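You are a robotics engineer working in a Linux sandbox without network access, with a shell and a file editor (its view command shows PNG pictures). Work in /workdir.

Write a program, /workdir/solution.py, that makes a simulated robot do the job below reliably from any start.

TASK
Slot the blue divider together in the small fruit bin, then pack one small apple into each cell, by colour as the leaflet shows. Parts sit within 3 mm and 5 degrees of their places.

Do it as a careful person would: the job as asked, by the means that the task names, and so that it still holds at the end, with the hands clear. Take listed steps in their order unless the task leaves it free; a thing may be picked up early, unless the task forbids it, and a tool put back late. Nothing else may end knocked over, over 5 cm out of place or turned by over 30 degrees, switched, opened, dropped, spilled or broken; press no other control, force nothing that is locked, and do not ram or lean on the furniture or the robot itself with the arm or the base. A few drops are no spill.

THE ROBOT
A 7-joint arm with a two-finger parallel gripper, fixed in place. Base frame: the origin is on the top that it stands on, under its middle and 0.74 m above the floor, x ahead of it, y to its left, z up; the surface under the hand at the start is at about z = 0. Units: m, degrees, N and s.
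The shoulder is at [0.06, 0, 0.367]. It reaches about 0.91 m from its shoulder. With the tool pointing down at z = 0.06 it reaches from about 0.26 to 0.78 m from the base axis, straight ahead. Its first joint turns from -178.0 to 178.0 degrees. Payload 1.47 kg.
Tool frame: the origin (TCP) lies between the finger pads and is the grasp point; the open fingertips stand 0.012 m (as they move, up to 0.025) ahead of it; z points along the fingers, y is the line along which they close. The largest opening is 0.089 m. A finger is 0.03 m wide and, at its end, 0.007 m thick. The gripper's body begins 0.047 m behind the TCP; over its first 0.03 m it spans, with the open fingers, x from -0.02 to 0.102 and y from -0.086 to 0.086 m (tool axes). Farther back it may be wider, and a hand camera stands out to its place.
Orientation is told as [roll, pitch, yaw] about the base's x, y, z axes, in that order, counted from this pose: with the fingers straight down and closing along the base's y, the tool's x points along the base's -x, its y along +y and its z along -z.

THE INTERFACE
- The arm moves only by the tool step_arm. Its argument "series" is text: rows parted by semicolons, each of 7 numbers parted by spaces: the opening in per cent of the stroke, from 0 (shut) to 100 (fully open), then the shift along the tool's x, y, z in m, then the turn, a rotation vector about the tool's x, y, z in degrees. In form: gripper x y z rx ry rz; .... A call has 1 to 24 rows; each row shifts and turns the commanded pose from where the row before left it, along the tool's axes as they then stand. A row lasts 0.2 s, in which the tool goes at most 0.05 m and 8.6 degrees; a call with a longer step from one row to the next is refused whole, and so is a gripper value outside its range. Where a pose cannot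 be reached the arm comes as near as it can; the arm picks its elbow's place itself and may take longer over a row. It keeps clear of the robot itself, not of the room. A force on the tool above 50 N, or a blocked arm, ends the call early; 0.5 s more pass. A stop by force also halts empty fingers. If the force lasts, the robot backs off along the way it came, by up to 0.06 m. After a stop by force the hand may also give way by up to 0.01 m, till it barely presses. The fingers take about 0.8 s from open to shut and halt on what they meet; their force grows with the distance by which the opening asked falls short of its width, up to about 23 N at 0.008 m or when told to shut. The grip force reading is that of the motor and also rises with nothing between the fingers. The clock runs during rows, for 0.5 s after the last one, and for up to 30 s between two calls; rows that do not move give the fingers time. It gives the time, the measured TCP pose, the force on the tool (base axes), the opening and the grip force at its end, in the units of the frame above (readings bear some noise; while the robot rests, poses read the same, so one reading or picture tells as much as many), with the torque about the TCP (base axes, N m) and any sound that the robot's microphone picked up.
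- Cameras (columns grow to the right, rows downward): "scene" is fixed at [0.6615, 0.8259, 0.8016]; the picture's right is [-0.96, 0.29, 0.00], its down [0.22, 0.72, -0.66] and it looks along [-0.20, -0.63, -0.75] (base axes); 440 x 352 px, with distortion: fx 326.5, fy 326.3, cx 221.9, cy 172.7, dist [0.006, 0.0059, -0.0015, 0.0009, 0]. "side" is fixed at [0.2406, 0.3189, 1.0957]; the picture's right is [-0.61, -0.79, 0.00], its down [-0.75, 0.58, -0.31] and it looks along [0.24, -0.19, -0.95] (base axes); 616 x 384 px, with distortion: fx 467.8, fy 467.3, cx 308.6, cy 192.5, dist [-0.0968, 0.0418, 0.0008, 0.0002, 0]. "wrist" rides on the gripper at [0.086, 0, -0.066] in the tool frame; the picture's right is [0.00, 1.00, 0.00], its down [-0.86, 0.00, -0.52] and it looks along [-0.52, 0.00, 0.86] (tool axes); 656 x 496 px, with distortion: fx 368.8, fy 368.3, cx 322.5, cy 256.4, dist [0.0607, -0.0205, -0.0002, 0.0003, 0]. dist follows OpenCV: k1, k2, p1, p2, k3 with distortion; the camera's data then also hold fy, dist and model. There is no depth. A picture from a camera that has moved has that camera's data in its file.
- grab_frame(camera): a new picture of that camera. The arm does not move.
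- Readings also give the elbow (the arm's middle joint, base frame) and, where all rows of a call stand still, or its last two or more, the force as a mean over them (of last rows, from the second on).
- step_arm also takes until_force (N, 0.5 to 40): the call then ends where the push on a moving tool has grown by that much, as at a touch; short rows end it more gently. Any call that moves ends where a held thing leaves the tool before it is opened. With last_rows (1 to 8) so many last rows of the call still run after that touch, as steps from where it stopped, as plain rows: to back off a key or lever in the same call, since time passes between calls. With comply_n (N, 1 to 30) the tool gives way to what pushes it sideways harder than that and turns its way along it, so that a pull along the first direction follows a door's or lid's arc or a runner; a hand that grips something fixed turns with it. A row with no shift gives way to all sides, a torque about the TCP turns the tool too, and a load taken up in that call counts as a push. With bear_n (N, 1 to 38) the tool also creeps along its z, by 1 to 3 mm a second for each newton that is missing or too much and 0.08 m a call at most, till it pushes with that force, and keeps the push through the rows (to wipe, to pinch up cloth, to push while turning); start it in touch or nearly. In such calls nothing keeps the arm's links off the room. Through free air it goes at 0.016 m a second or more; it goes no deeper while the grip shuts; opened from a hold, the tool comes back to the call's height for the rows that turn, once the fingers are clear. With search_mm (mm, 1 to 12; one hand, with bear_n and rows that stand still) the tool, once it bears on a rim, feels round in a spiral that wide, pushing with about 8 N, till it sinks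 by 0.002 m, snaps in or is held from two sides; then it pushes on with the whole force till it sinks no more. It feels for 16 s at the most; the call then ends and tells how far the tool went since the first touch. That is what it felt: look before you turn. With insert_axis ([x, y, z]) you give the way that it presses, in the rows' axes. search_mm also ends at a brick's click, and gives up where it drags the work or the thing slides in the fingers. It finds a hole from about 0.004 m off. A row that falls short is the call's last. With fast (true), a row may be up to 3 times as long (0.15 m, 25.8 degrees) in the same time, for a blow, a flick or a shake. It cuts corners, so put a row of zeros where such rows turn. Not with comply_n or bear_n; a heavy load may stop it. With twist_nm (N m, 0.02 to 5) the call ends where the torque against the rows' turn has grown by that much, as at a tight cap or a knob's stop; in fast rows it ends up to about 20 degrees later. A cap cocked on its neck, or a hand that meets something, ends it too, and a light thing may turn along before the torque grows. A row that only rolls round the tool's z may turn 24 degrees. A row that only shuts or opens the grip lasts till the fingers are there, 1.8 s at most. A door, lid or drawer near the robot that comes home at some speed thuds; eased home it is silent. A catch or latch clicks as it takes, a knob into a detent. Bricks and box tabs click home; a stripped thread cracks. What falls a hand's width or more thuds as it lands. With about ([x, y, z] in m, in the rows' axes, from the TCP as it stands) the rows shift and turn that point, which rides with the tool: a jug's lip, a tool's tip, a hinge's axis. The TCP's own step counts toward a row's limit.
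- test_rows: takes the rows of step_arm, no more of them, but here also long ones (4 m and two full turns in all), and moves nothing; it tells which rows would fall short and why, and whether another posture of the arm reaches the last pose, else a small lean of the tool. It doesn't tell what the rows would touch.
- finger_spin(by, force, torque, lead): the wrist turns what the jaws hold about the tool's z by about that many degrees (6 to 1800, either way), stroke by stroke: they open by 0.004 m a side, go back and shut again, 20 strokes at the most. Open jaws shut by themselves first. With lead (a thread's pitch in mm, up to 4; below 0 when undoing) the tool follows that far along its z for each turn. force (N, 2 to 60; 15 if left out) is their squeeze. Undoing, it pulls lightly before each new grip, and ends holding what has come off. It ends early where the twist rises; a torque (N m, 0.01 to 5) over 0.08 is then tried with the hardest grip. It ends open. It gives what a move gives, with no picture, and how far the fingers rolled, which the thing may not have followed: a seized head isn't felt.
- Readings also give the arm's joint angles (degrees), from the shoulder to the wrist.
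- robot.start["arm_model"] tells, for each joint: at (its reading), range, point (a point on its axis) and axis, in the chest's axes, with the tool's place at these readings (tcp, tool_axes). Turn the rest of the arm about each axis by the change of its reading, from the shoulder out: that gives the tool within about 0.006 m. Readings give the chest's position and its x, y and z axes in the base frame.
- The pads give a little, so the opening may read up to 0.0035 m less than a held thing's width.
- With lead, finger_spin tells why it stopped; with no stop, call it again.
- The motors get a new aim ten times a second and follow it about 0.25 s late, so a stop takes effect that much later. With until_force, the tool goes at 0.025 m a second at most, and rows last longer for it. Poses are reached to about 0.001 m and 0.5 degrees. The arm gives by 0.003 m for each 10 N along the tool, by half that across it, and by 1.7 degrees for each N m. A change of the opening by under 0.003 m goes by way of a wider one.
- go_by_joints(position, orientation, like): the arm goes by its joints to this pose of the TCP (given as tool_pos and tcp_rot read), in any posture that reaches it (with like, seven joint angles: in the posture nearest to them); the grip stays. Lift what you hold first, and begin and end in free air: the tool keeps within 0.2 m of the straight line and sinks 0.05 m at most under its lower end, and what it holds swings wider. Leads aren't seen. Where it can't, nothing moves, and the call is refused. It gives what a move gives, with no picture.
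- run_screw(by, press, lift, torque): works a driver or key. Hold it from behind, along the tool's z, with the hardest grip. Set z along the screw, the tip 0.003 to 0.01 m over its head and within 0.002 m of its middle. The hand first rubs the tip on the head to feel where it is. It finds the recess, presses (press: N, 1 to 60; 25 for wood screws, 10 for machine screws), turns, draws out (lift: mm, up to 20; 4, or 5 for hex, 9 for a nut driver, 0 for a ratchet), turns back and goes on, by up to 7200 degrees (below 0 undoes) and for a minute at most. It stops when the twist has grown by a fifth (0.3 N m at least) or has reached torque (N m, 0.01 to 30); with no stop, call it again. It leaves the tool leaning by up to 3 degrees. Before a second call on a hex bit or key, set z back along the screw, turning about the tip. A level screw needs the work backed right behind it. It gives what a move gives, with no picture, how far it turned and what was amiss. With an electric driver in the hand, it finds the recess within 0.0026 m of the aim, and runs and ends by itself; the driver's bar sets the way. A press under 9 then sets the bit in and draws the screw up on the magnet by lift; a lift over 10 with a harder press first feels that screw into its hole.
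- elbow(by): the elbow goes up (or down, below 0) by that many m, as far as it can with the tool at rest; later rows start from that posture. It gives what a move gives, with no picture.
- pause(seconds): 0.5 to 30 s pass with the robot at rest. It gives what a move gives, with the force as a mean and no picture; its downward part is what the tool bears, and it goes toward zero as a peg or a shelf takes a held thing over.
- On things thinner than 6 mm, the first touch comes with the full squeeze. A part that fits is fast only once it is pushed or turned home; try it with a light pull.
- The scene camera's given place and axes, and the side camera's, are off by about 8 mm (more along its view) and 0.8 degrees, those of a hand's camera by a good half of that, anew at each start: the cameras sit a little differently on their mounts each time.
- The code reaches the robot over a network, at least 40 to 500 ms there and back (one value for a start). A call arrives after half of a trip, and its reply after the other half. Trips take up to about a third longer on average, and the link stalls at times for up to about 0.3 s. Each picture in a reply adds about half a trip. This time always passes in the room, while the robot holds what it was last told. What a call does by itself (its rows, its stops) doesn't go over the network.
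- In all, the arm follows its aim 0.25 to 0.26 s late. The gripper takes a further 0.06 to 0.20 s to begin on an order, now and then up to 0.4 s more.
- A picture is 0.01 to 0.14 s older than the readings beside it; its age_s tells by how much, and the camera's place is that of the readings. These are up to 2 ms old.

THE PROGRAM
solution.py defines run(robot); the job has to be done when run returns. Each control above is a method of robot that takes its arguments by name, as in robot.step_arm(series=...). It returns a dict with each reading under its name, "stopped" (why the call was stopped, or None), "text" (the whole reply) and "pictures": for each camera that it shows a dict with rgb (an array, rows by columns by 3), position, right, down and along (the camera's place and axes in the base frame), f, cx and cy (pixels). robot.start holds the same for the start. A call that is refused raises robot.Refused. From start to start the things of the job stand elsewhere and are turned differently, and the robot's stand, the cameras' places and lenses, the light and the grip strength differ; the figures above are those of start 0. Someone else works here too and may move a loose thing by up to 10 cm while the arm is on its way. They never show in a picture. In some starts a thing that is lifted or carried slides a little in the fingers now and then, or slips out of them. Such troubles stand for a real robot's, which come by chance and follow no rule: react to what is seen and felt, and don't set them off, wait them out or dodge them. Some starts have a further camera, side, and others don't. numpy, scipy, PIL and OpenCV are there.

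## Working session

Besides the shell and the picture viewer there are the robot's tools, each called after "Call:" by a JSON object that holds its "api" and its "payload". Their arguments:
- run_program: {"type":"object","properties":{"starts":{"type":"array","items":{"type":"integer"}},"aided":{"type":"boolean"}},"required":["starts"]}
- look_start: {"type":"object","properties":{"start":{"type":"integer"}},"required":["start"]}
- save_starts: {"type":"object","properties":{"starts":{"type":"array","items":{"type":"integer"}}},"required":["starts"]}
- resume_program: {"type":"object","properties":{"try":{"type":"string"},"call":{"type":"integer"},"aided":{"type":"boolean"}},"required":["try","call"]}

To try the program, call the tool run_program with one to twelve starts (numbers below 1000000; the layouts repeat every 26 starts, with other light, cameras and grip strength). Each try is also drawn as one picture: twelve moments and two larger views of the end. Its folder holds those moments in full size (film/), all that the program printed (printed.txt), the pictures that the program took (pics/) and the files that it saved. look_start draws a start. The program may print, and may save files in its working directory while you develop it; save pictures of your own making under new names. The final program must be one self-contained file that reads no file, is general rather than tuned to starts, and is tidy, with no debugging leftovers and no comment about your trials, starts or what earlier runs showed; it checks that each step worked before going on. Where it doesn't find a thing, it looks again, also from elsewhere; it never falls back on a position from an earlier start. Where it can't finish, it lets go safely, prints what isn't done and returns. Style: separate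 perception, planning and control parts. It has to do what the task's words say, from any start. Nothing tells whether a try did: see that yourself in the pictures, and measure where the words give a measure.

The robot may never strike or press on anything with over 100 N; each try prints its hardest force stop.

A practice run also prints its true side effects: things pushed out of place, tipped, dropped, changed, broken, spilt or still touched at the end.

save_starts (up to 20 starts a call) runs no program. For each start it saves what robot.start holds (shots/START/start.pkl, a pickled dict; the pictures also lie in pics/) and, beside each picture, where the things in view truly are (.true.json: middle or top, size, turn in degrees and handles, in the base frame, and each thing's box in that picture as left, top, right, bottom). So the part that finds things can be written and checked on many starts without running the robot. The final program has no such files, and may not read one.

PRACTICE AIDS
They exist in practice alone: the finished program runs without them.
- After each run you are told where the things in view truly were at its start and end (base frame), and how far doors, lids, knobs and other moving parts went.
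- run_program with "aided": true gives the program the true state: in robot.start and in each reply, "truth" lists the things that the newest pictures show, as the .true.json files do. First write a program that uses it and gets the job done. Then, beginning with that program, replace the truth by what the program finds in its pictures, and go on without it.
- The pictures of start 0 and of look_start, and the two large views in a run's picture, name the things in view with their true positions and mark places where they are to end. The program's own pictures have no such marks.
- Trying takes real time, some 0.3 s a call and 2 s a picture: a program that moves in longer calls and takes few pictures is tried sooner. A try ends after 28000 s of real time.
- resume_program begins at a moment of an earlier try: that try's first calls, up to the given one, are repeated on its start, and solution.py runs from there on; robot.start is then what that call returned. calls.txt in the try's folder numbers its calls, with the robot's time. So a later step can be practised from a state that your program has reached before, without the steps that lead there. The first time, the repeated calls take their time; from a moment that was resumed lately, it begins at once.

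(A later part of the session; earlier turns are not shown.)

```bash
cd /workdir && ls && cat mk.sh && wc -l src/* && cat src/00_head.py src/20_plan.py
```

```text
__pycache__
dev
lib.py
mk.sh
mont.py
pics
runs
shots
solution.py
src
start0
truth.py
#!/bin/bash
cd /workdir; cat src/[0-8]*.py src/90_dev.py > solution.py; python3 -m py_compile solution.py
  158 src/00_head.py
  510 src/10_see.py
  329 src/20_plan.py
   94 src/30_move.py
  441 src/40_job.py
   44 src/90_dev.py
 1576 total
"""Slot the divider together in the fruit bin and pack the apples as the leaflet shows.

The parts of this file: shapes of the things, perception, planning, control, the job.
Units are metres, degrees and newtons; places are in the base frame unless told otherwise.
"""
import itertools
from collections import namedtuple

import cv2
import numpy as np
from scipy.ndimage import map_coordinates
from scipy.optimize import least_squares, minimize
from scipy.spatial.transform import Rotation

# ======================================================================================
# Shapes of the things
# ======================================================================================

# The bin's frame: origin under its middle, x along its long sides.
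BIN_OUTER = np.array([0.1438, 0.1288])    # half sizes of the rim
BIN_INNER = np.array([0.1322, 0.1172])
BIN_RIM = 0.055
BIN_FLOOR = 0.005
GROOVE_X, GROOVE_Y = 0.044, 0.039         # the grooves' distances from the middle
CELL_PITCH = np.array([0.0884, 0.0784])

# A strip's frame: origin in its middle, x along it, z up.
STRIP_LENGTH = {"long": 0.262, "short": 0.232}
STRIP_HEIGHT = 0.040
STRIP_THICKNESS = 0.003
STRIP_CHAMFER = (0.003, 0.005)
RACK_FLOOR = 0.010

APPLE_RADIUS = 0.027
APPLE_MIDDLE = 0.0255                     # height of an apple's middle over what it rests on
APPLE_BULGE = 0.0045                      # it is widest this far above its middle
TRAY_FLOOR = 0.004
APPLE_COLOURS = ("red", "yellow", "green")

# The leaflet's frame: origin in the middle of its foot, x to the reader's right, y away from
# the reader. Places on its sheet are (to the right, up the sheet).
LEAFLET_WIDTH, LEAFLET_SHEET, LEAFLET_DEPTH, LEAFLET_LEAN = 0.420, 0.308, 0.199, 30.7
SKETCHES = [(x, 0.196) for x in (-0.1505, -0.05, 0.05, 0.1505)] + [(-0.1505, 0.065), (0.05, 0.077)]
SKETCH_SIDES = np.array([[0.032, -0.0112], [0.0135, 0.025]])     # half sides of a sketched bin
CLOSE_UP, CLOSE_UP_HALF = np.array([-0.05, 0.0645]), np.array([0.049, 0.049])
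PLAN, PLAN_HALF = np.array([0.151, 0.071]), np.array([0.045, 0.040])   # the picture "from above"
STEP_ICONS = ((0.187, 0.2635), (-0.115, 0.132), (-0.0145, 0.132))      # the apple steps' parts

LOW_THINGS = 0.060                        # all but the leaflet and the robot end below this

UP = np.array([0.0, 0.0, 1.0])
TOOL_DOWN = np.diag([-1.0, 1.0, -1.0])


class Setback(Exception):
    """A step did not work out; it may be tried again after a new look."""


class OutOfReach(Setback):
    """No pose or route was found that the arm reaches and that keeps it clear of things."""


class Unfinished(Exception):
    """A step that the job depends on could not be done."""


class Pose(namedtuple("Pose", "p R")):
    """A frame: its origin, and its axes as columns."""

    def apply(self, points):
        return np.asarray(points, float) @ self.R.T + self.p

    def local(self, points):
        return (np.asarray(points, float) - self.p) @ self.R

    def __matmul__(self, other):
        return Pose(self.apply(other.p), self.R @ other.R)

    def inverse(self):
        return Pose(-self.p @ self.R, self.R.T)

    def shifted(self, by):
        return Pose(self.p + by, self.R)

    def at_height(self, z):
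        return self.shifted((z - self.p[2]) * UP)

    @property
    def heading(self):
        return np.degrees(np.arctan2(self.R[1, 0], self.R[0, 0]))


def turn_by(vector):
    return cv2.Rodrigues(np.radians(np.asarray(vector, float)))[0]


def turn(axis, degrees):
    return turn_by(degrees * np.eye(3)["xyz".index(axis)])


def turn_between(a, b):
    """The rotation vector, in a's axes, that takes the axes a to b."""
    return Rotation.from_matrix(a.T @ b).as_rotvec(degrees=True)


def upright(x, y, z, heading):
    return Pose(np.array([x, y, z], float), turn("z", heading))


def unit(v):
    return v / np.linalg.norm(v, axis=-1, keepdims=True)


def wrap(degrees):
    return (degrees + 180.0) % 360.0 - 180.0


def level_distance(a, b):
    return float(np.linalg.norm((a - b)[:2]))


def turned_like(pose, other):
    """The pose, or the same turned half round, whichever heads more like the other."""
    return pose @ upright(0, 0, 0, 180 * (abs(wrap(pose.heading - other.heading)) > 90))


def grid(*axes):
    return np.array(list(itertools.product(*axes)), float)


def bin_corners():
    rim = grid(BIN_OUTER[0] * np.array([-1, 1]), BIN_OUTER[1] * np.array([-1, 1]), [BIN_RIM])
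    return np.vstack([rim, rim * [0.98, 0.98, 0.0]])


def strip_corners(kind):
    x, z, (dx, dz) = STRIP_LENGTH[kind] / 2, STRIP_HEIGHT / 2, STRIP_CHAMFER
    faces = [-STRIP_THICKNESS / 2, STRIP_THICKNESS / 2]
    return np.vstack([grid([-x, x], faces, [dz - z, z - dz]), grid([dx - x, x - dx], faces, [-z, z])])


def on_sheet(places):
    """Places on the leaflet's sheet as points in the leaflet's frame."""
    lean = np.radians(LEAFLET_LEAN)
    return np.asarray(places, float) @ np.array([[1, 0, 0], [0, np.sin(lean), np.cos(lean)]])


Slot = namedtuple("Slot", "kind pose")    # where a strip belongs, in the bin's frame
SLOTS = ([Slot("long", upright(0, y, BIN_FLOOR + STRIP_HEIGHT / 2, 0)) for y in (-GROOVE_Y, GROOVE_Y)]
         + [Slot("short", upright(x, 0, BIN_FLOOR + STRIP_HEIGHT / 2, 90)) for x in (-GROOVE_X, GROOVE_X)])
CELLS = list(itertools.product((-1, 0, 1), repeat=2))


def cell_middle(cell):
    """Where the middle of a cell's apple belongs, in the bin's frame."""
    return np.append(CELL_PITCH * cell, BIN_FLOOR + APPLE_MIDDLE)


# ======================================================================================
# Planning
# ======================================================================================

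SHOULDER = np.array([0.06, 0.0])
OPEN = 0.089
CAMERA_PLACE = np.array([0.086, 0.0, -0.066])
TRAVEL_HEIGHT = 0.14
MARGIN = 0.012

STRIP_GRIP_DEPTH = 0.024      # how far the fingertips reach down a strip
STRIP_OPENING = 0.034
APPLE_IN_HAND = 0.011         # how far an apple's middle is ahead of the TCP
APPLE_OPENING = 0.070
CELL_OPENING = 0.060


def fingertip(opening):
    """How far the fingertips stand ahead of the TCP."""
    return float(np.interp(opening, [0.0, 0.018, 0.036, 0.062, OPEN], [0.0247, 0.0252, 0.0245, 0.0206, 0.0124]))


def tool_axes(yaw, lean=(0.0, 0.0, 0.0)):
    """The tool pointing down at a yaw, then leaned by a level rotation vector."""
    return turn_by(lean) @ turn("z", yaw) @ TOOL_DOWN


def azimuth(point):
    return np.degrees(np.arctan2(point[1] - SHOULDER[1], point[0] - SHOULDER[0]))


def to_polar(pose):
    """Azimuth, radius, height, wrist turn and the two parts of the lean, as the shoulder sees them."""
    around = azimuth(pose.p)
    axis = np.cross(-UP, pose.R[:, 2])
    lean = axis * np.degrees(np.arccos(np.clip(-pose.R[2, 2], -1, 1))) / max(np.linalg.norm(axis), 1e-9)
    yaw = Pose(pose.p, turn_by(-lean) @ pose.R @ TOOL_DOWN).heading
    return np.array([around, np.linalg.norm(pose.p[:2] - SHOULDER), pose.p[2], wrap(180 + around - yaw),
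                     *(lean @ turn("z", around))[:2]])


def wrist_turn(pose):
    """About how far the last joint is turned from its middle."""
    return wrap(180 + azimuth(pose.p) - np.degrees(np.arctan2(pose.R[1, 1], pose.R[0, 1])) + 90)


def from_polar(polar):
    around, radius, z, wrist, lean_x, lean_y = polar
    axes = turn("z", around)
    return Pose(np.append(SHOULDER, z) + radius * axes[:, 0], tool_axes(180 + around - wrist, axes @ [lean_x, lean_y, 0]))


def backed_off(pose, by=0.045):
    return pose.shifted(-by * pose.R[:, 2])


def finger_boxes(opening):
    tip, half = fingertip(opening), opening / 2
    parts = [(0.015, 0.007, tip - 0.017, tip), (0.015, 0.013, tip - 0.038, tip - 0.017),
             (0.020, 0.022, -0.047, tip - 0.038)]
    return ([((-x, half, z0), (x, half + thick, z1)) for x, thick, z0, z1 in parts]
            + [((-x, -half - thick, z0), (x, -half, z1)) for x, thick, z0, z1 in parts])


def body_boxes(opening):
    span = max(0.06, opening / 2 + 0.042)
    return [((-0.020, -span, -0.085), (0.020, span, -0.047)),     # linkage
            ((-0.040, -0.065, -0.160), (0.040, 0.065, -0.075)),   # housing
            ((0.066, -0.020, -0.110), (0.115, 0.020, -0.048)),    # camera
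            ((0.040, -0.010, -0.160), (0.100, 0.010, -0.090)),    # its bracket
            ((-0.075, -0.030, -0.170), (-0.040, 0.030, -0.090)),  # box on the other side
            ((-0.050, -0.050, -0.300), (0.050, 0.050, -0.160))]   # wrist


def box_points(boxes):
    return np.vstack([grid(*[np.linspace(a, b, 2 + int((b - a) / 0.04)) for a, b in zip(*box)]) for box in boxes])


def box_distance(points, box):
    low, high = np.array(box)
    over = np.maximum(low - points, points - high)
    return np.linalg.norm(np.maximum(over, 0), axis=-1) + np.minimum(over.max(-1), 0)


class Kinematics:
    """The arm's joints for tool poses, with the elbow kept upright."""

    LOW = np.array([-170, -110, -1, 30, -150, 6, -162])
    HIGH = np.array([170, 112, 1, 176, 150, 170, 162])

    def __init__(self, start):
        model, chest = start["arm_model"], np.array(start["chest position"], float)
        self.at = np.array(model["at"], float)
        self.points = np.array(model["point"], float) + chest
        self.axes = unit(np.array(model["axis"], float))
        self.tool = Pose(np.array(model["tcp"], float) + chest, np.array(model["tool_axes"], float).T)

    def forward(self, joints):
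        """For rows of joint angles: the tool's place and axes, and each joint's point and axis."""
        R, t = np.tile(np.eye(3), (len(joints), 1, 1)), np.zeros((len(joints), 3))
        points, axes = [], []
        for i in range(7):
            points.append(R @ self.points[i] + t)
            axes.append(R @ self.axes[i])
            R = R @ Rotation.from_rotvec(np.radians(joints[:, i:i + 1] - self.at[i]) * self.axes[i]).as_matrix()
            t = points[-1] - R @ self.points[i]
        return R @ self.tool.p + t, R @ self.tool.R, np.stack(points, 1), np.stack(axes, 1)

    def solve(self, poses):
        """Joint angles for each pose, whether they reach it within range, and the joints' points."""
        p, R = np.array([pose.p for pose in poses]), np.array([pose.R for pose in poses])
        polar = np.array([to_polar(pose) for pose in poses])
        far = np.clip((polar[:, 1] - 0.3) / 0.45, 0, 1)
        zero = np.zeros(len(poses))
        joints = np.column_stack([polar[:, 0], 70 * far - 10, zero, 155 - 85 * far, zero, 45 + zero, polar[:, 3]])
        moved = [0, 1, 3, 4, 5, 6]
        for _ in range(25):
            place, axes, points, lines = self.forward(joints)
            error = np.hstack([p - place, 0.2 * Rotation.from_matrix(R @ axes.transpose(0, 2, 1)).as_rotvec()])
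            J = np.concatenate([np.cross(lines, place[:, None] - points), 0.2 * lines], -1)[:, moved]
            step = np.degrees(np.linalg.solve(J @ J.transpose(0, 2, 1) + 2e-5 * np.eye(6), J @ error[..., None]))[..., 0]
            joints[:, moved] += step * np.minimum(1, 20 / (np.abs(step).max(1, keepdims=True) + 1e-9))
        reached = (np.linalg.norm(error, axis=1) < 0.0005) & ((joints > self.LOW) & (joints < self.HIGH)).all(1)
        return joints, reached & (np.abs(polar[:, 3]) < 165), points


class Planner:
    """Chooses poses and routes that the arm reaches and that keep it off the room."""

    PEDESTAL = ((-0.135, -0.128, -0.1), (0.155, 0.220, 0.103))
    POLE = ((-0.130, 0.120, 0.0), (-0.035, 0.215, 1.2))
    COLUMN = ((-0.010, -0.080, 0.0), (0.135, 0.080, 0.44))

    def __init__(self, start):
        self.kinematics = Kinematics(start)
        self.leaflet = None
        self.leaflet_margin = 0.0

    def room_distance(self, points):
        distance = np.minimum.reduce([box_distance(points, box) for box in (self.PEDESTAL, self.POLE, self.COLUMN)])
        return np.minimum(distance, self.leaflet_distance(points))

    def leaflet_distance(self, points):
        lean = np.radians(LEAFLET_LEAN)
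        top = LEAFLET_SHEET * np.cos(lean)
        if self.leaflet is None:
            return np.maximum(points[..., 2] - top, 0.45 - np.hypot(points[..., 0], points[..., 1]))
        x, y, z = np.moveaxis(self.leaflet.local(points), -1, 0)
        sides = [np.abs(x) - LEAFLET_WIDTH / 2, z - top, y - LEAFLET_DEPTH, z * np.sin(lean) - y * np.cos(lean)]
        return np.maximum.reduce(sides) - self.leaflet_margin

    def clearance(self, poses, opening, load=None, travelling=False):
        """For each pose, how far the hand, its load and the forearm keep from things; -1 if out of reach."""
        _, reached, joints = self.kinematics.solve(poses)
        fingers, body = box_points(finger_boxes(opening)), box_points(body_boxes(opening))
        if load is not None:
            fingers = np.vstack([fingers, load])
        fingers, body = (np.array([pose.apply(part) for pose in poses]) for part in (fingers, body))
        forearm = joints[:, 4:5] + np.linspace(0, 1, 6)[:, None] * (joints[:, 3:4] - joints[:, 4:5])
        gaps = [self.room_distance(fingers), self.room_distance(body), self.leaflet_distance(forearm) - 0.06,
                forearm[..., 2] - 0.06 - LOW_THINGS, body[..., 2] - LOW_THINGS + MARGIN]
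        if travelling:
            gaps.append(fingers[..., 2] - LOW_THINGS)
        return np.where(reached, np.min([gap.min(1) for gap in gaps], axis=0), -1.0)

    def route(self, start, goal, opening, load=None):
        """Poses that lead from start to goal: round the shoulder, higher or closer in where needed."""
        ends = to_polar(start), to_polar(goal)
        needed = min(2 * MARGIN, self.clearance([start, goal], opening, load, True).clip(0.004).min() - 0.002)
        best = None
        for height, widest in sorted(itertools.product((0, 0.19, 0.25, 0.35), (1, 0.6, 0.5, 0.42, 0.35)),
                                     key=lambda way: way[0] + 1 - way[1]):
            keys = [ends[0]]
            for end in ends:
                key = end.copy()
                key[1], key[2] = np.clip(end[1], 0.3 if height else 0, widest), max(end[2], height)
                key[4:] *= end[1] <= widest
                keys.append(key)
            path = self.polar_path(keys + [ends[1]])
            gap = self.clearance(path[min(1, len(path) - 1):], opening, load, True).min()
            if gap >= needed:
                return path
            if best is None or gap > best[0]:
                best = gap, path
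        if best[0] < 0:
            raise OutOfReach("no clear way for the arm was found")
        return best[1]

    @staticmethod
    def polar_path(keys):
        path = []
        for a, b in zip(keys, keys[1:]):
            d = np.abs(b - a)
            length = np.linalg.norm([np.radians(d[0]) * max(a[1], b[1]), d[1], d[2]])
            angle = np.hypot((b[0] - a[0]) - (b[3] - a[3]), np.hypot(d[4], d[5]) + np.radians(d[0]) * 40)
            count = int(np.ceil(max(length / 0.042, angle / 7.5) - 1e-6))
            path += [from_polar(a + (b - a) * k / count) for k in range(1, count + 1)]
        return path or [from_polar(keys[-1])]

    def cheapest(self, purpose, options, opening, load=None, travelling=False, margin=MARGIN):
        """Of (cost, poses, result) options, the result of the cheapest whose poses are all clear."""
        options = sorted(options, key=lambda option: option[0])
        for first in range(0, len(options), 60):
            batch = options[first:first + 60]
            gaps = self.clearance([pose for _, poses, _ in batch for pose in poses], opening, load, travelling)
            parts = np.split(gaps, np.cumsum([len(poses) for _, poses, _ in batch])[:-1])
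            for part, (_, _, result) in zip(parts, batch):
                if part.min() >= margin:
                    return result
        raise OutOfReach("no way to %s was found" % purpose)

    @staticmethod
    def can(plan, *arguments):
        try:
            plan(*arguments)
        except OutOfReach:
            return False
        return True

    def view_pose(self, target, distance, near, facing=UP, lean_cost=0.03, turn_cost=0.012, opening=OPEN, load=None):
        """A pose, like near if it can be, whose camera sees the target squarely, clear of the fingers."""
        sight = np.array([-np.sin(np.radians(22)), 0.0, np.cos(np.radians(22))])
        leans = [np.zeros(3)] + [size * turn("z", way)[:, 0] for size in (11, 22, 33) for way in range(0, 360, 30)]
        wrists = np.append(np.arange(-150, 151, 30), to_polar(near)[3])
        options = []
        for wrist, lean in itertools.product(wrists, leans):
            yaw = 180 + azimuth(target) - wrist
            R = tool_axes(yaw, turn("z", yaw) @ lean)
            pose = Pose(target - R @ (CAMERA_PLACE + distance * sight), R)
            slant = np.degrees(np.arccos(np.clip(-facing @ R @ sight, -1, 1)))
            cost = (slant / 12) ** 2 + lean_cost * np.linalg.norm(lean) + turn_cost * abs(wrist - wrists[-1])
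            options.append((cost, [pose], pose))
        return self.cheapest("look at it", options, opening, load, True, 2 * MARGIN)

    def strip_grasp(self, strip, target):
        """How to take a strip: the tool's pose, and the strip's pose in the tool once it is held.

        The tool leans along the strip to reach far, and across it only where that is not enough.
        """
        top = strip.pose.apply([0, 0, STRIP_HEIGHT / 2])
        options = []
        for along in range(-36, 37, 4):
            hand = Pose(np.zeros(3), turn("y", along) @ TOOL_DOWN) @ Pose(-fingertip(0) * UP, np.eye(3))
            in_hand = hand.inverse() @ upright(0, 0, STRIP_GRIP_DEPTH - STRIP_HEIGHT / 2, 0)
            if not self.can(self.strip_placing, in_hand, target, in_hand.apply(strip_corners(strip.kind))):
                continue
            for half_turn, across in itertools.product((0, 180), range(-40, 41, 2)):
                axes = turn("z", strip.pose.heading + half_turn) @ turn("x", across)
                pose = Pose(top - STRIP_GRIP_DEPTH * UP, axes) @ hand
                cost = 4 * abs(across) + abs(along) + 0.02 * abs(wrist_turn(pose))
                options.append((cost, [pose, backed_off(pose), pose.shifted(0.08 * UP)], (pose, in_hand)))
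        return self.cheapest("take the strip", options, STRIP_OPENING)

    def strip_placing(self, in_hand, target, load):
        """The tool's pose that puts the held strip at the target, either way round."""
        poses = [target @ upright(0, 0, 0, half_turn) @ in_hand.inverse() for half_turn in (0, 180)]
        options = [(abs(wrist_turn(pose)), [pose, pose.shifted(0.11 * UP)], pose) for pose in poses]
        return self.cheapest("put the strip in", options, STRIP_OPENING, load)

    def pressing(self, edge):
        """The tool's pose with the shut fingertips across a strip's top edge."""
        options = []
        for quarter_turn, lean in itertools.product((90, -90), range(-30, 31, 10)):
            R = edge.R @ turn("y", lean) @ turn("z", quarter_turn) @ TOOL_DOWN
            pose = Pose(edge.p - fingertip(0) * R[:, 2] + 0.007 * abs(np.sin(np.radians(lean))) * UP, R)
            options.append((abs(lean) + 0.02 * abs(wrist_turn(pose)), [pose, pose.shifted(0.05 * UP)], pose))
        return self.cheapest("press the strip", options, 0.0)

    def apple_grasp(self, apple, others, target):
        """How to take an apple: the tool's pose, and the apple's pose in the tool.

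        The fingers close across the apple's narrow side and between its neighbours if they can.
        """
        neighbours = np.array([other.middle for other in others] + [[9, 9, 9]])
        options = []
        for lean in range(-40, 41, 5):
            in_hand = Pose(APPLE_IN_HAND * UP, (turn("y", lean) @ TOOL_DOWN).T)
            if not self.can(self.apple_placing, in_hand, target):
                continue
            for yaw in range(0, 360, 10):
                pose = upright(*apple.middle, yaw) @ in_hand.inverse()
                width = np.ptp(apple.outline @ pose.R[:2, 1])
                gap = min(box_distance(pose.local(neighbours), box).min() for box in finger_boxes(APPLE_OPENING))
                cost = (0.25 * abs(lean) + 300 * width + 0.012 * abs(wrist_turn(pose))
                        + 1000 * max(0, APPLE_RADIUS + 0.008 - gap))
                options.append((cost, [pose, pose.shifted(0.09 * UP)], (pose, in_hand)))
        return self.cheapest("take the apple", options, APPLE_OPENING)

    def cell_grasp(self, apple, cell, target):
        """How to take an apple that lies in a cell: the tool's pose, the apple's in it, the opening.

        The fingers come down along the cell's walls, and draw the apple to its middle as they close.
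        """
        place = cell.local(apple.middle)
        options = []
        for lean in range(-30, 31, 5):
            in_hand = Pose((APPLE_IN_HAND + 0.006) * UP, (turn("y", lean) @ TOOL_DOWN).T)
            if not self.can(self.apple_placing, in_hand, target):
                continue
            for quarter_turn in (90, -90):
                pose = cell @ upright(0, place[1], 0, quarter_turn) @ in_hand.inverse()
                options.append((abs(lean) + 0.02 * abs(wrist_turn(pose)), [pose, pose.shifted(0.09 * UP)],
                                (pose, in_hand, CELL_OPENING)))
        return self.cheapest("take the apple again", options, CELL_OPENING)

    def apple_placing(self, in_hand, target):
        """The tool's pose that puts the held apple at the target, the fingers along the cell."""
        poses = [target @ upright(0, 0, 0, quarter_turn) @ in_hand.inverse() for quarter_turn in (90, -90)]
        options = [(abs(wrist_turn(pose)), [pose, pose.shifted(0.11 * UP)], pose) for pose in poses]
        return self.cheapest("put the apple in", options, CELL_OPENING)


def next_apple_move(plan, cells, packed, bin_pose):
    """The cell that an apple is to come from (None: from outside) and its cell; None if all is done."""
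    free = [cell for cell in cells if cell not in packed]
    for cell, apple in packed.items():
        if apple.colour != plan[cell]:
            homes = [home for home in free if plan[home] == apple.colour]
            if homes:
                return cell, homes[0]
        elif level_distance(bin_pose.local(apple.middle), cell_middle(cell)) > CENTRED:
            return cell, cell
    if free:
        return None, free[0]
    if any(apple.colour != plan[cell] for cell, apple in packed.items()):
        raise Unfinished("apples of the wrong colour fill each other's cells")
    return None
```

```bash
cd /workdir && cat src/30_move.py src/40_job.py src/90_dev.py
```

```text
# ======================================================================================
# Control
# ======================================================================================

class Arm:
    """Moves the tool through poses.

    Rows count from the pose that was last commanded, and the arm follows that pose only to within
    a dead band. So the commanded pose is tracked, and drawn gently towards the measured one.
    """

    DEAD_BAND = np.array([0.0006] * 3 + [0.3] * 3)

    def __init__(self, robot):
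        self.robot = robot
        self.opening = OPEN
        self.take(robot.start)

    def take(self, reply, aim=None):
        axes = Rotation.from_euler("xyz", reply["tcp_rot"], degrees=True).as_matrix()
        self.pose = Pose(np.array(reply["tool_pos"], float), axes @ TOOL_DOWN)
        self.width = reply["gripper_width"]
        self.stopped = reply.get("stopped")
        if aim is None or self.stopped:
            self.aim = self.pose
        else:
            error = self.error_from(aim)
            change = error - 0.7 * np.clip(error, -self.DEAD_BAND, self.DEAD_BAND)
            self.aim = aim @ Pose(change[:3], turn_by(change[3:]))

    def error_from(self, goal):
        return np.append(goal.local(self.pose.p), turn_between(goal.R, self.pose.R))

    def send(self, poses, **stops):
        """Runs through the poses; false if the robot stopped early."""
        for first in range(0, len(poses), 24):
            rows, last = [], self.aim
            for pose in poses[first:first + 24]:
                row = [100 * min(self.opening / OPEN, 1), *last.local(pose.p), *turn_between(last.R, pose.R)]
                rows.append(" ".join("%.5f" % number for number in row))
                last = pose
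            self.take(self.robot.step_arm(series=";".join(rows), **stops), last)
            if self.stopped:
                return False
        return True

    def path(self, *legs):
        """The poses of straight moves, each given as (goal, length of a row)."""
        poses = [self.aim]
        for goal, step in legs:
            start = poses[-1]
            rotation = turn_between(start.R, goal.R)
            count = int(np.ceil(max(np.linalg.norm(goal.p - start.p) / step, np.linalg.norm(rotation) / 7.5, 1)))
            poses += [Pose(start.p + (goal.p - start.p) * k / count, start.R @ turn_by(rotation * k / count))
                      for k in range(1, count + 1)]
        return poses[1:]

    def follow(self, poses):
        if not self.send(poses + poses[-1:]):
            raise Setback("the arm stopped: %s" % self.stopped)

    def move(self, goal, step=0.04):
        self.follow(self.path((goal, step)))

    def rise(self, by, step=0.02):
        self.move(self.aim.shifted(by * UP), step)

    def settle(self, goal):
        """Moves to the goal and corrects what is left over beyond the dead band."""
        for _ in range(3):
            self.move(goal, 0.025)
            if (np.abs(self.error_from(goal)) < 1.2 * self.DEAD_BAND).all():
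                break

    def feel(self, force, *legs):
        """Makes the straight moves till the push on the tool grows by the force; true if it did."""
        return not self.send(self.path(*legs), until_force=force)

    def grip(self, opening):
        self.opening = opening
        self.send([self.aim] * 2)

    def take_posture(self, goal, joints):
        """Goes to the goal by the joints, into the posture nearest to those given."""
        angles = Rotation.from_matrix(goal.R @ TOOL_DOWN).as_euler("xyz", degrees=True)
        try:
            self.take(self.robot.go_by_joints(position=goal.p.tolist(), orientation=angles.tolist(), like=joints.tolist()))
        except self.robot.Refused:
            self.move(goal)

    def picture(self, camera):
        return self.robot.grab_frame(camera=camera)["pictures"][camera]


# ======================================================================================
# The job
# ======================================================================================

TRIES = 5
SEATED = 0.0015               # how high a strip may stand
CENTRED = 0.002               # how far from its cell's middle an apple may be left

# What the hand holds: its pose in the tool, points of its shape, the opening, where it was taken.
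Load = namedtuple("Load", "in_hand points width origin")


class Scout:
    """Finds the things with the cameras, and keeps track of where they are."""

    def __init__(self, robot, arm, planner):
        self.arm, self.planner = arm, planner
        self.first_pictures = {name: picture for name, picture in robot.start["pictures"].items() if name != "wrist"}
        self.mounts = {}
        self.load = None
        self.bin = self.bin_view = self.rack = None
        self.sightings = []

    # ---- looking ---------------------------------------------------------------------

    def travel(self, goal):
        opening = self.load.width if self.load else self.arm.opening
        self.arm.follow(self.planner.route(self.arm.aim, goal, opening, self.load and self.load.points))

    def look(self, camera="wrist"):
        return View(self.arm.picture(camera), self.mounts.get(camera))

    def look_at(self, target, distance, near=None, **wishes):
        if self.load:
            wishes.update(opening=self.load.width, load=self.load.points)
        else:
            self.arm.opening = OPEN
        self.travel(self.planner.view_pose(target, distance, near or self.arm.aim, **wishes))
        return self.look()

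    def wide_views(self, last_place):
        """Ever more views in which to search for a thing."""
        if last_place is None:
            yield from (View(picture, self.mounts.get(name)) for name, picture in self.first_pictures.items())
        else:
            yield self.look_at(last_place, 0.45)
        yield from (self.look(name) for name in self.first_pictures)
        for radius, azimuths in ((0.42, (0, 45, 90, -45, -90)), (0.68, (-75, -45, -15, 15, 45, 75))):
            for around in azimuths:
                yield self.look_at(from_polar([around, radius, 0, 0, 0, 0]).p, 0.48)

    def locate(self, what, places, spot, measure):
        """What measure finds at one of the places, or else at one that spot sees in a wide view."""
        wide = (place for view in self.wide_views(places[0] if places else None) for place in spot(view))
        for place in itertools.chain(places, wide):
            try:
                found = measure(place)
            except OutOfReach:
                continue
            if found is not None:
                return found
        raise Unfinished("%s was not found" % what)

    # ---- the first round ---------------------------------------------------------------

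    def survey(self):
        """Finds the bin, reads the leaflet and calibrates the cameras."""
        polar = to_polar(self.arm.pose.at_height(0.36))
        self.arm.move(from_polar(polar))
        ready = from_polar([polar[0], 0.36, 0.36, 90 * np.sign(polar[3]), 0, 0])
        self.arm.take_posture(ready, self.planner.kinematics.solve([ready])[0][0])
        self.bin = self.locate("the bin", [], self.bin_places, self.rough_bin)
        self.align_fixed_cameras()
        leaflet_view, (plan, order) = self.locate("the leaflet", [], self.leaflet_places, self.study_leaflet)
        self.bin, self.mounts["wrist"] = self.locate("the bin", [self.bin.p], self.bin_places, self.calibrate)
        self.align_fixed_cameras()
        leaflet_view.set_mount(self.mounts["wrist"])
        self.planner.leaflet = spot_leaflet(leaflet_view, self.planner.leaflet.p, 0.025) or self.planner.leaflet
        self.planner.leaflet_margin = 0.002
        self.bin = turned_like(self.bin, self.planner.leaflet)
        note("bin", self.bin.p, self.bin.heading, self.mounts["wrist"], "leaflet", self.planner.leaflet.apply([0, 0.1025, 0]), "".join(c[0] for c in plan.values()), order)
        return plan, order

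    def align_fixed_cameras(self):
        for name, picture in self.first_pictures.items():
            self.mounts[name] = align_on_bin(View(picture), self.bin)

    def bin_places(self, view):
        pose = spot_bin(view)
        return [] if pose is None else [pose.p]

    def rough_bin(self, place):
        return spot_bin(self.look_at(place + BIN_RIM * UP, 0.38))

    def calibrate(self, place):
        """The bin's pose and the hand camera's mount, from views round, beside and close over it."""
        side = np.sign(to_polar(self.arm.aim)[3]) or 1.0
        views, rough = [], None
        for wrist, distance, aside in ((90, 0.36, 0), (90, 0.33, 0.12), (90, 0.33, -0.12), (90, 0.2, 0),
                                       (-90, 0.2, 0), (-90, 0.33, 0.12), (-90, 0.33, -0.12)):
            near = from_polar([azimuth(place), 0.4, 0.3, side * wrist, 0, 0])
            views.append(self.look_at(place + BIN_RIM * UP + aside * near.R[:, 1], distance, near,
                                      turn_cost=0.1, lean_cost=0.3 if distance < 0.25 else 0.03))
            rough = rough or spot_bin(views[0])
            if rough is None:
                return None
            place = rough.p
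        return calibrate_on_bin(views, rough)

    def leaflet_places(self, view):
        pose = spot_leaflet(view, self.bin.p, 0.5)
        return [] if pose is None else [pose]

    def study_leaflet(self, rough):
        """A view of the leaflet from the front and what it says; the planner learns its place."""
        self.planner.leaflet, self.planner.leaflet_margin = rough, 0.04
        view = self.look_at(rough.apply(on_sheet([0.03, 0.14])), 0.38, facing=rough.R @ np.cross(*on_sheet(np.eye(2))))
        self.planner.leaflet, self.planner.leaflet_margin = spot_leaflet(view, rough.p, 0.15), 0.015
        reading = self.planner.leaflet and read_leaflet(view, self.planner.leaflet)
        return reading and (view, reading)

    # ---- the things, as they are now -----------------------------------------------------

    def inspect_bin(self):
        def measure(place):
            view = self.look_at(place * [1, 1, 0] + BIN_RIM * UP, 0.29)
            pose = fit_bin(view, self.bin)
            if pose is None:
                rough = spot_bin(view)
                pose = rough and fit_bin(view, turned_like(rough, self.bin).at_height(self.bin.p[2]))
            return pose and (pose, view)

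        before = self.bin
        self.bin, self.bin_view = self.locate("the bin", [self.bin.p], self.bin_places, measure)
        note("bin moved", before.local(self.bin.p) * 1000, round(self.bin.heading - before.heading, 2))

    def packed_apples(self):
        """The apples that the last look at the bin showed in it, by their cells."""
        apples = find_apples(self.bin_view, self.bin.p[2] + BIN_FLOOR + APPLE_MIDDLE)
        return {tuple(np.clip(np.round(self.bin.local(apple.middle)[:2] / CELL_PITCH), -1, 1).astype(int).tolist()): apple
                for apple in apples if self.in_bin(apple.middle)}

    def in_bin(self, points):
        return (np.abs(self.bin.local(points)[..., :2]) < BIN_OUTER).all(-1)

    def on_leaflet(self, view, point):
        return behind_leaflet(view, self.planner.leaflet, point)

    def find_strip(self, kind):
        """The nearest strip of the kind that stands in the rack."""
        def spot(view):
            def keep(points):
                outside = ~self.in_bin(points) & (np.hypot(points[:, 0], points[:, 1]) < 1.1)
                return outside & [not self.on_leaflet(view, point) for point in points]

            place = spot_colour(view, "blue", RACK_FLOOR + STRIP_HEIGHT / 2, keep)
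            return [] if place is None else [place]

        def measure(place):
            for distance in (0.31, 0.36):
                view = self.look_at(place, distance)
                strips = [strip for strip in find_standing_strips(view, self.bin.p[2] + RACK_FLOOR)
                          if not self.in_bin(strip.pose.p)]
                note("strips", [(s.kind, s.pose.p, round(float(s.pose.heading), 1), round(s.pose.R[2, 1] * 57.3)) for s in strips])
                wanted = [strip for strip in strips if strip.kind == kind]
                if wanted:
                    self.rack = np.mean([strip.pose.p for strip in strips], axis=0)
                    return min(wanted, key=lambda strip: np.linalg.norm(strip.pose.p[:2] - SHOULDER))
                place = (spot(view) + [place])[0]
            return None

        return self.locate("a %s strip" % kind, [] if self.rack is None else [self.rack], spot, measure)

    def loose_apples(self, view):
        """The apples outside the bin in the view; they are remembered for later."""
        apples = [apple for apple in find_apples(view, self.bin.p[2] + TRAY_FLOOR + APPLE_MIDDLE)
                  if not self.in_bin(apple.middle) and not self.on_leaflet(view, apple.middle)]
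        for apple in apples:
            self.forget_apple_at(apple.middle)
        self.sightings += apples
        return apples

    def forget_apple_at(self, place):
        self.sightings = [apple for apple in self.sightings if level_distance(apple.middle, place) > 0.04]

    def find_apple(self, colour):
        """An apple of the colour outside the bin, measured from right above, and its neighbours."""
        def nearest_first(apples):
            places = [apple.middle for apple in apples if apple.colour == colour]
            return sorted(places, key=lambda place: level_distance(place, self.bin.p))

        def measure(place):
            for _ in range(3):
                self.forget_apple_at(place)
                seen = self.loose_apples(self.look_at(place, 0.2))
                wanted = [apple for apple in seen if apple.colour == colour]
                if not wanted:
                    return None
                apple = min(wanted, key=lambda apple: level_distance(apple.middle, place))
                if level_distance(apple.middle, place) < 0.025:
                    return apple, [other for other in self.sightings if other is not apple]
                place = apple.middle
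            return None

        return self.locate("a %s apple" % colour, nearest_first(self.sightings),
                           lambda view: nearest_first(self.loose_apples(view)), measure)


class Job:
    """The steps of the job, each checked before the next."""

    def __init__(self, robot):
        self.arm = Arm(robot)
        self.planner = Planner(robot.start)
        self.scout = Scout(robot, self.arm, self.planner)
        self.left = ["reading the leaflet", "the divider", "packing the apples"]

    def do(self):
        plan, order = self.scout.survey()
        self.left.pop(0)
        self.build_divider()
        self.left.pop(0)
        self.pack_apples(plan, order)
        self.left.pop(0)

    def attempt(self, step, *arguments):
        """Runs a step; after a setback the hand ends up empty and clear."""
        try:
            step(*arguments)
        except Setback as setback:
            note("SETBACK", setback)
            self.let_go()

    # ---- holding things ----------------------------------------------------------------

    def close_on(self, thing, pose, in_hand, points, least_width):
        """Shuts the fingers on a thing that would be at in_hand were the tool exactly at the pose."""
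        self.arm.grip(0)
        if self.arm.width < least_width:
            raise Setback("the fingers missed the %s" % thing)
        in_hand = in_hand.shifted((pose.p - self.arm.pose.p) @ pose.R * [1, 0, 1])
        self.scout.load = Load(in_hand, in_hand.apply(points), self.arm.width, self.arm.pose)
        note("gripped", thing, self.arm.width, in_hand.p * 1000, "polar", to_polar(pose))

    def holding(self):
        load = self.scout.load
        return load is not None and abs(self.arm.width - load.width) < min(0.006, 0.6 * load.width)

    def release(self, spare):
        self.arm.grip(self.arm.width + spare)
        self.scout.load = None
        self.arm.rise(0.1)

    def let_go(self):
        """Puts what is held back where it came from, and lifts the hand clear."""
        if not self.holding():
            self.scout.load = None
        self.arm.send(self.arm.path((self.arm.pose.at_height(max(self.arm.pose.p[2], TRAVEL_HEIGHT)), 0.01)))
        if self.holding():
            origin = self.scout.load.origin
            self.scout.travel(origin.shifted(0.09 * UP))
            self.arm.feel(4, (origin.shifted(0.02 * UP), 0.005), (origin.shifted(-0.005 * UP), 0.0015))
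            self.release(0.01)
        self.scout.load = None

    def carry_to(self, placing):
        """Carries the load to over its place in the bin; gives the tool's pose for setting it there."""
        for _ in range(3):
            goal = placing()
            self.scout.travel(goal.shifted(0.11 * UP))
            if not self.holding():
                raise Setback("it slipped out of the fingers")
            if bin_is_there(self.scout.look(), self.scout.bin):
                return goal
            note("BIN NOT THERE")
            before = self.scout.bin
            self.scout.inspect_bin()
            if level_distance(before.p, self.scout.bin.p) < 0.002:
                break
        goal = placing()
        self.scout.travel(goal.shifted(0.11 * UP))
        return goal

    # ---- the divider -------------------------------------------------------------------

    def build_divider(self):
        self.scout.inspect_bin()
        for slot in SLOTS:
            for _ in range(TRIES):
                self.attempt(self.fit_strip, slot)
                self.scout.inspect_bin()
                if slot_is_filled(self.scout.bin_view, self.scout.bin, slot):
                    break
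            else:
                raise Unfinished("a %s strip would not go into its grooves" % slot.kind)
            if not self.press_home(slot):
                raise Unfinished("a %s strip would not go all the way down" % slot.kind)

    def fit_strip(self, slot):
        self.take_strip(slot)
        self.insert_strip(slot)

    def take_strip(self, slot):
        strip = None
        for _ in range(3):
            before, strip = strip, self.scout.find_strip(slot.kind)
            pose, in_hand = self.planner.strip_grasp(strip, self.scout.bin @ slot.pose)
            self.arm.opening = STRIP_OPENING
            self.scout.travel(backed_off(pose).shifted(0.03 * UP))
            self.arm.settle(backed_off(pose, 0.036))
            if strip_is_there(self.scout.look(), strip) or (before and level_distance(before.pose.p, strip.pose.p) < 0.002):
                break
            note("STRIP NOT THERE")
            self.arm.rise(0.04)
        else:
            raise Setback("the strip does not stay in its place")
        if self.arm.feel(6, (pose, 0.005)):
            raise Setback("the fingers met something beside the strip")
        self.close_on("strip", pose, in_hand, strip_corners(slot.kind), 0.001)
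        self.scout.look()  # DEV
        self.arm.follow(self.arm.path((self.arm.aim.shifted(0.04 * UP), 0.004), (self.arm.aim.shifted(0.08 * UP), 0.02)))
        self.scout.look()  # DEV

    def insert_strip(self, slot):
        load = self.scout.load
        goal = self.carry_to(lambda: self.planner.strip_placing(load.in_hand, self.scout.bin @ slot.pose, load.points))
        self.arm.settle(goal.shifted(0.056 * UP))
        note("hover error", self.arm.error_from(goal.shifted(0.056 * UP)) * [1e3, 1e3, 1e3, 1, 1, 1])
        self.arm.feel(6, (goal.shifted(0.032 * UP), 0.002), (goal.shifted(0.006 * UP), 0.004), (goal.shifted(-0.003 * UP), 0.002))
        note("inserted", self.arm.error_from(goal) * [1e3, 1e3, 1e3, 1, 1, 1])
        self.scout.look()  # DEV
        if self.arm.pose.p[2] - goal.p[2] > 0.025:
            raise Setback("the strip did not enter its grooves")
        self.release(0.016)

    def press_home(self, slot):
        """Presses the strip down with the shut fingers; true if it then stands on the bin's floor."""
        self.arm.opening = 0
        for places in ([0.0], [-0.085, 0.085, 0.0]):
            for along in places:
                goal = self.planner.pressing(self.scout.bin @ slot.pose @ upright(along, 0, STRIP_HEIGHT / 2, 0))
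                self.scout.travel(goal.shifted(0.04 * UP))
                self.arm.feel(8, (goal.shifted(0.006 * UP), 0.005), (goal.shifted(-0.004 * UP), 0.0015))
                height = self.arm.pose.p[2] - goal.p[2]
                note("pressed", along, round(height * 1000, 1))
                self.arm.move(goal.shifted(0.05 * UP))
            if height < SEATED:
                return True
        return False

    # ---- the apples --------------------------------------------------------------------

    def pack_apples(self, plan, order):
        cells = sorted(CELLS, key=lambda cell: order.index(plan[cell]))
        visits = dict.fromkeys(CELLS, 0)
        while True:
            self.scout.inspect_bin()
            packed = self.scout.packed_apples()
            note("packed", " ".join("%s%s%s" % (a.colour[0], c, np.round(1000 * (self.scout.bin.local(a.middle) - cell_middle(c))[:2], 1)) for c, a in packed.items()))
            move = next_apple_move(plan, cells, packed, self.scout.bin)
            if move is None:
                return
            source, cell = move
            visits[cell] += 1
            if visits[cell] > TRIES:
                raise Unfinished("a %s apple could not be set into its cell" % plan[cell])
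            self.attempt(self.pack_apple, plan[cell], packed.get(source), source, cell)

    def pack_apple(self, colour, apple, source, cell):
        if apple is None:
            self.take_loose_apple(colour, cell)
        else:
            self.take_packed_apple(apple, source, cell)
        self.set_apple_down(cell)

    def cell_pose(self, cell):
        return self.scout.bin @ upright(*cell_middle(cell), 0)

    def take_loose_apple(self, colour, cell):
        apple = None
        for _ in range(3):
            before, (apple, others) = apple, self.scout.find_apple(colour)
            pose, in_hand = self.planner.apple_grasp(apple, others, self.cell_pose(cell))
            note("apple", colour, apple.middle)
            self.arm.opening = APPLE_OPENING
            self.scout.travel(pose.shifted(0.08 * UP))
            self.arm.settle(pose.shifted(0.045 * UP))
            if apple_is_there(self.scout.look(), apple) or (before and level_distance(before.middle, apple.middle) < 0.002):
                break
            note("APPLE NOT THERE")
            self.arm.rise(0.04)
        else:
            raise Setback("the apple does not stay in its place")
        self.grasp_apple(pose, in_hand)
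        self.scout.forget_apple_at(apple.middle)
        self.arm.rise(0.09)

    def take_packed_apple(self, apple, source, cell):
        pose, in_hand, self.arm.opening = self.planner.cell_grasp(apple, self.cell_pose(source), self.cell_pose(cell))
        self.scout.travel(pose.shifted(0.08 * UP))
        self.arm.settle(pose.shifted(0.045 * UP))
        self.grasp_apple(pose, in_hand)
        self.arm.rise(0.004 if source == cell else 0.09, 0.004 if source == cell else 0.02)

    def grasp_apple(self, pose, in_hand):
        if self.arm.feel(5, (pose, 0.005)) and self.arm.pose.p[2] - pose.p[2] > 0.005:
            raise Setback("the fingers met something beside the apple")
        self.close_on("apple", pose, in_hand, grid(*[[-0.02, 0.02]] * 2, [-APPLE_RADIUS]), 0.04)
        self.scout.look()  # DEV

    def set_apple_down(self, cell):
        load = self.scout.load

        def placing():
            return self.planner.apple_placing(load.in_hand, self.cell_pose(cell))

        goal = placing()
        if self.arm.pose.p[2] - goal.p[2] > 0.03:
            goal = self.carry_to(placing)
            self.arm.settle(goal.shifted(0.056 * UP))
        else:
            self.arm.settle(goal.at_height(self.arm.aim.p[2]))
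        knee = goal.at_height(min(goal.p[2] + 0.007, self.arm.aim.p[2]))
        self.arm.feel(3, (knee, 0.005), (goal.shifted(-0.008 * UP), 0.0015))
        note("set down", cell, self.arm.error_from(goal) * [1e3, 1e3, 1e3, 1, 1, 1], self.arm.width)
        if self.arm.pose.p[2] - goal.p[2] > 0.018:
            raise Setback("the apple met something above the cell's floor")
        self.release(0.005)


def run(robot):
    job = Job(robot)
    try:
        job.do()
    except (Unfinished, Setback, robot.Refused) as reason:
        print("Stopped, because %s. Not done: %s." % (reason, ", ".join(job.left)))
        job.let_go()
    else:
        print("The divider is in and the apples are packed.")




# ---- development hooks (not part of the final file) ----
np.set_printoptions(precision=4, suppress=True, linewidth=200)
_log = open("log.txt", "w")
_state = {"calls": 0, "t": 0}


def note(*a):
    print("[%d %.0fs]" % (_state["calls"], _state["t"]), *a, file=_log, flush=True)


class _Spy:
    def __init__(self, robot):
        self._r = robot; self.start = robot.start; self.Refused = robot.Refused; self._last = robot.start

    def __getattr__(self, name):
        f = getattr(self._r, name)

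        def call(**kw):
            r = f(**kw); _state["calls"] += 1
            if "tool_pos" in r:
                self._last = r; _state["t"] = r["time"]
                if r["stopped"] and "as much as was asked" not in r["stopped"]: note("  STOP", r["stopped"][:150])
                extra = [l for l in r["text"].split("\n") if "sound" in l or "short" in l or "hear" in l]
                if extra: note("  TEXT", extra)
            if name == "grab_frame" and "truth" in r and self._last["gripper_width"] < 0.06:
                P = Pose(np.array(self._last["tool_pos"]), turn("xyz", self._last["tcp_rot"]) @ TOOL_DOWN)
                for t in r["truth"]:
                    if ("apple" in t["name"] or "divider" in t["name"]) and np.linalg.norm(P.local(t["centre"])) < 0.04:
                        note("  truth in hand", P.local(t["centre"]), "tilt", t["tilt"])
            return r
        return call


_run = run


def run(robot):
    import traceback
    try:
        _run(_Spy(robot))
    except Exception:
        note(traceback.format_exc()); print("CRASH", traceback.format_exc()[-600:])
```

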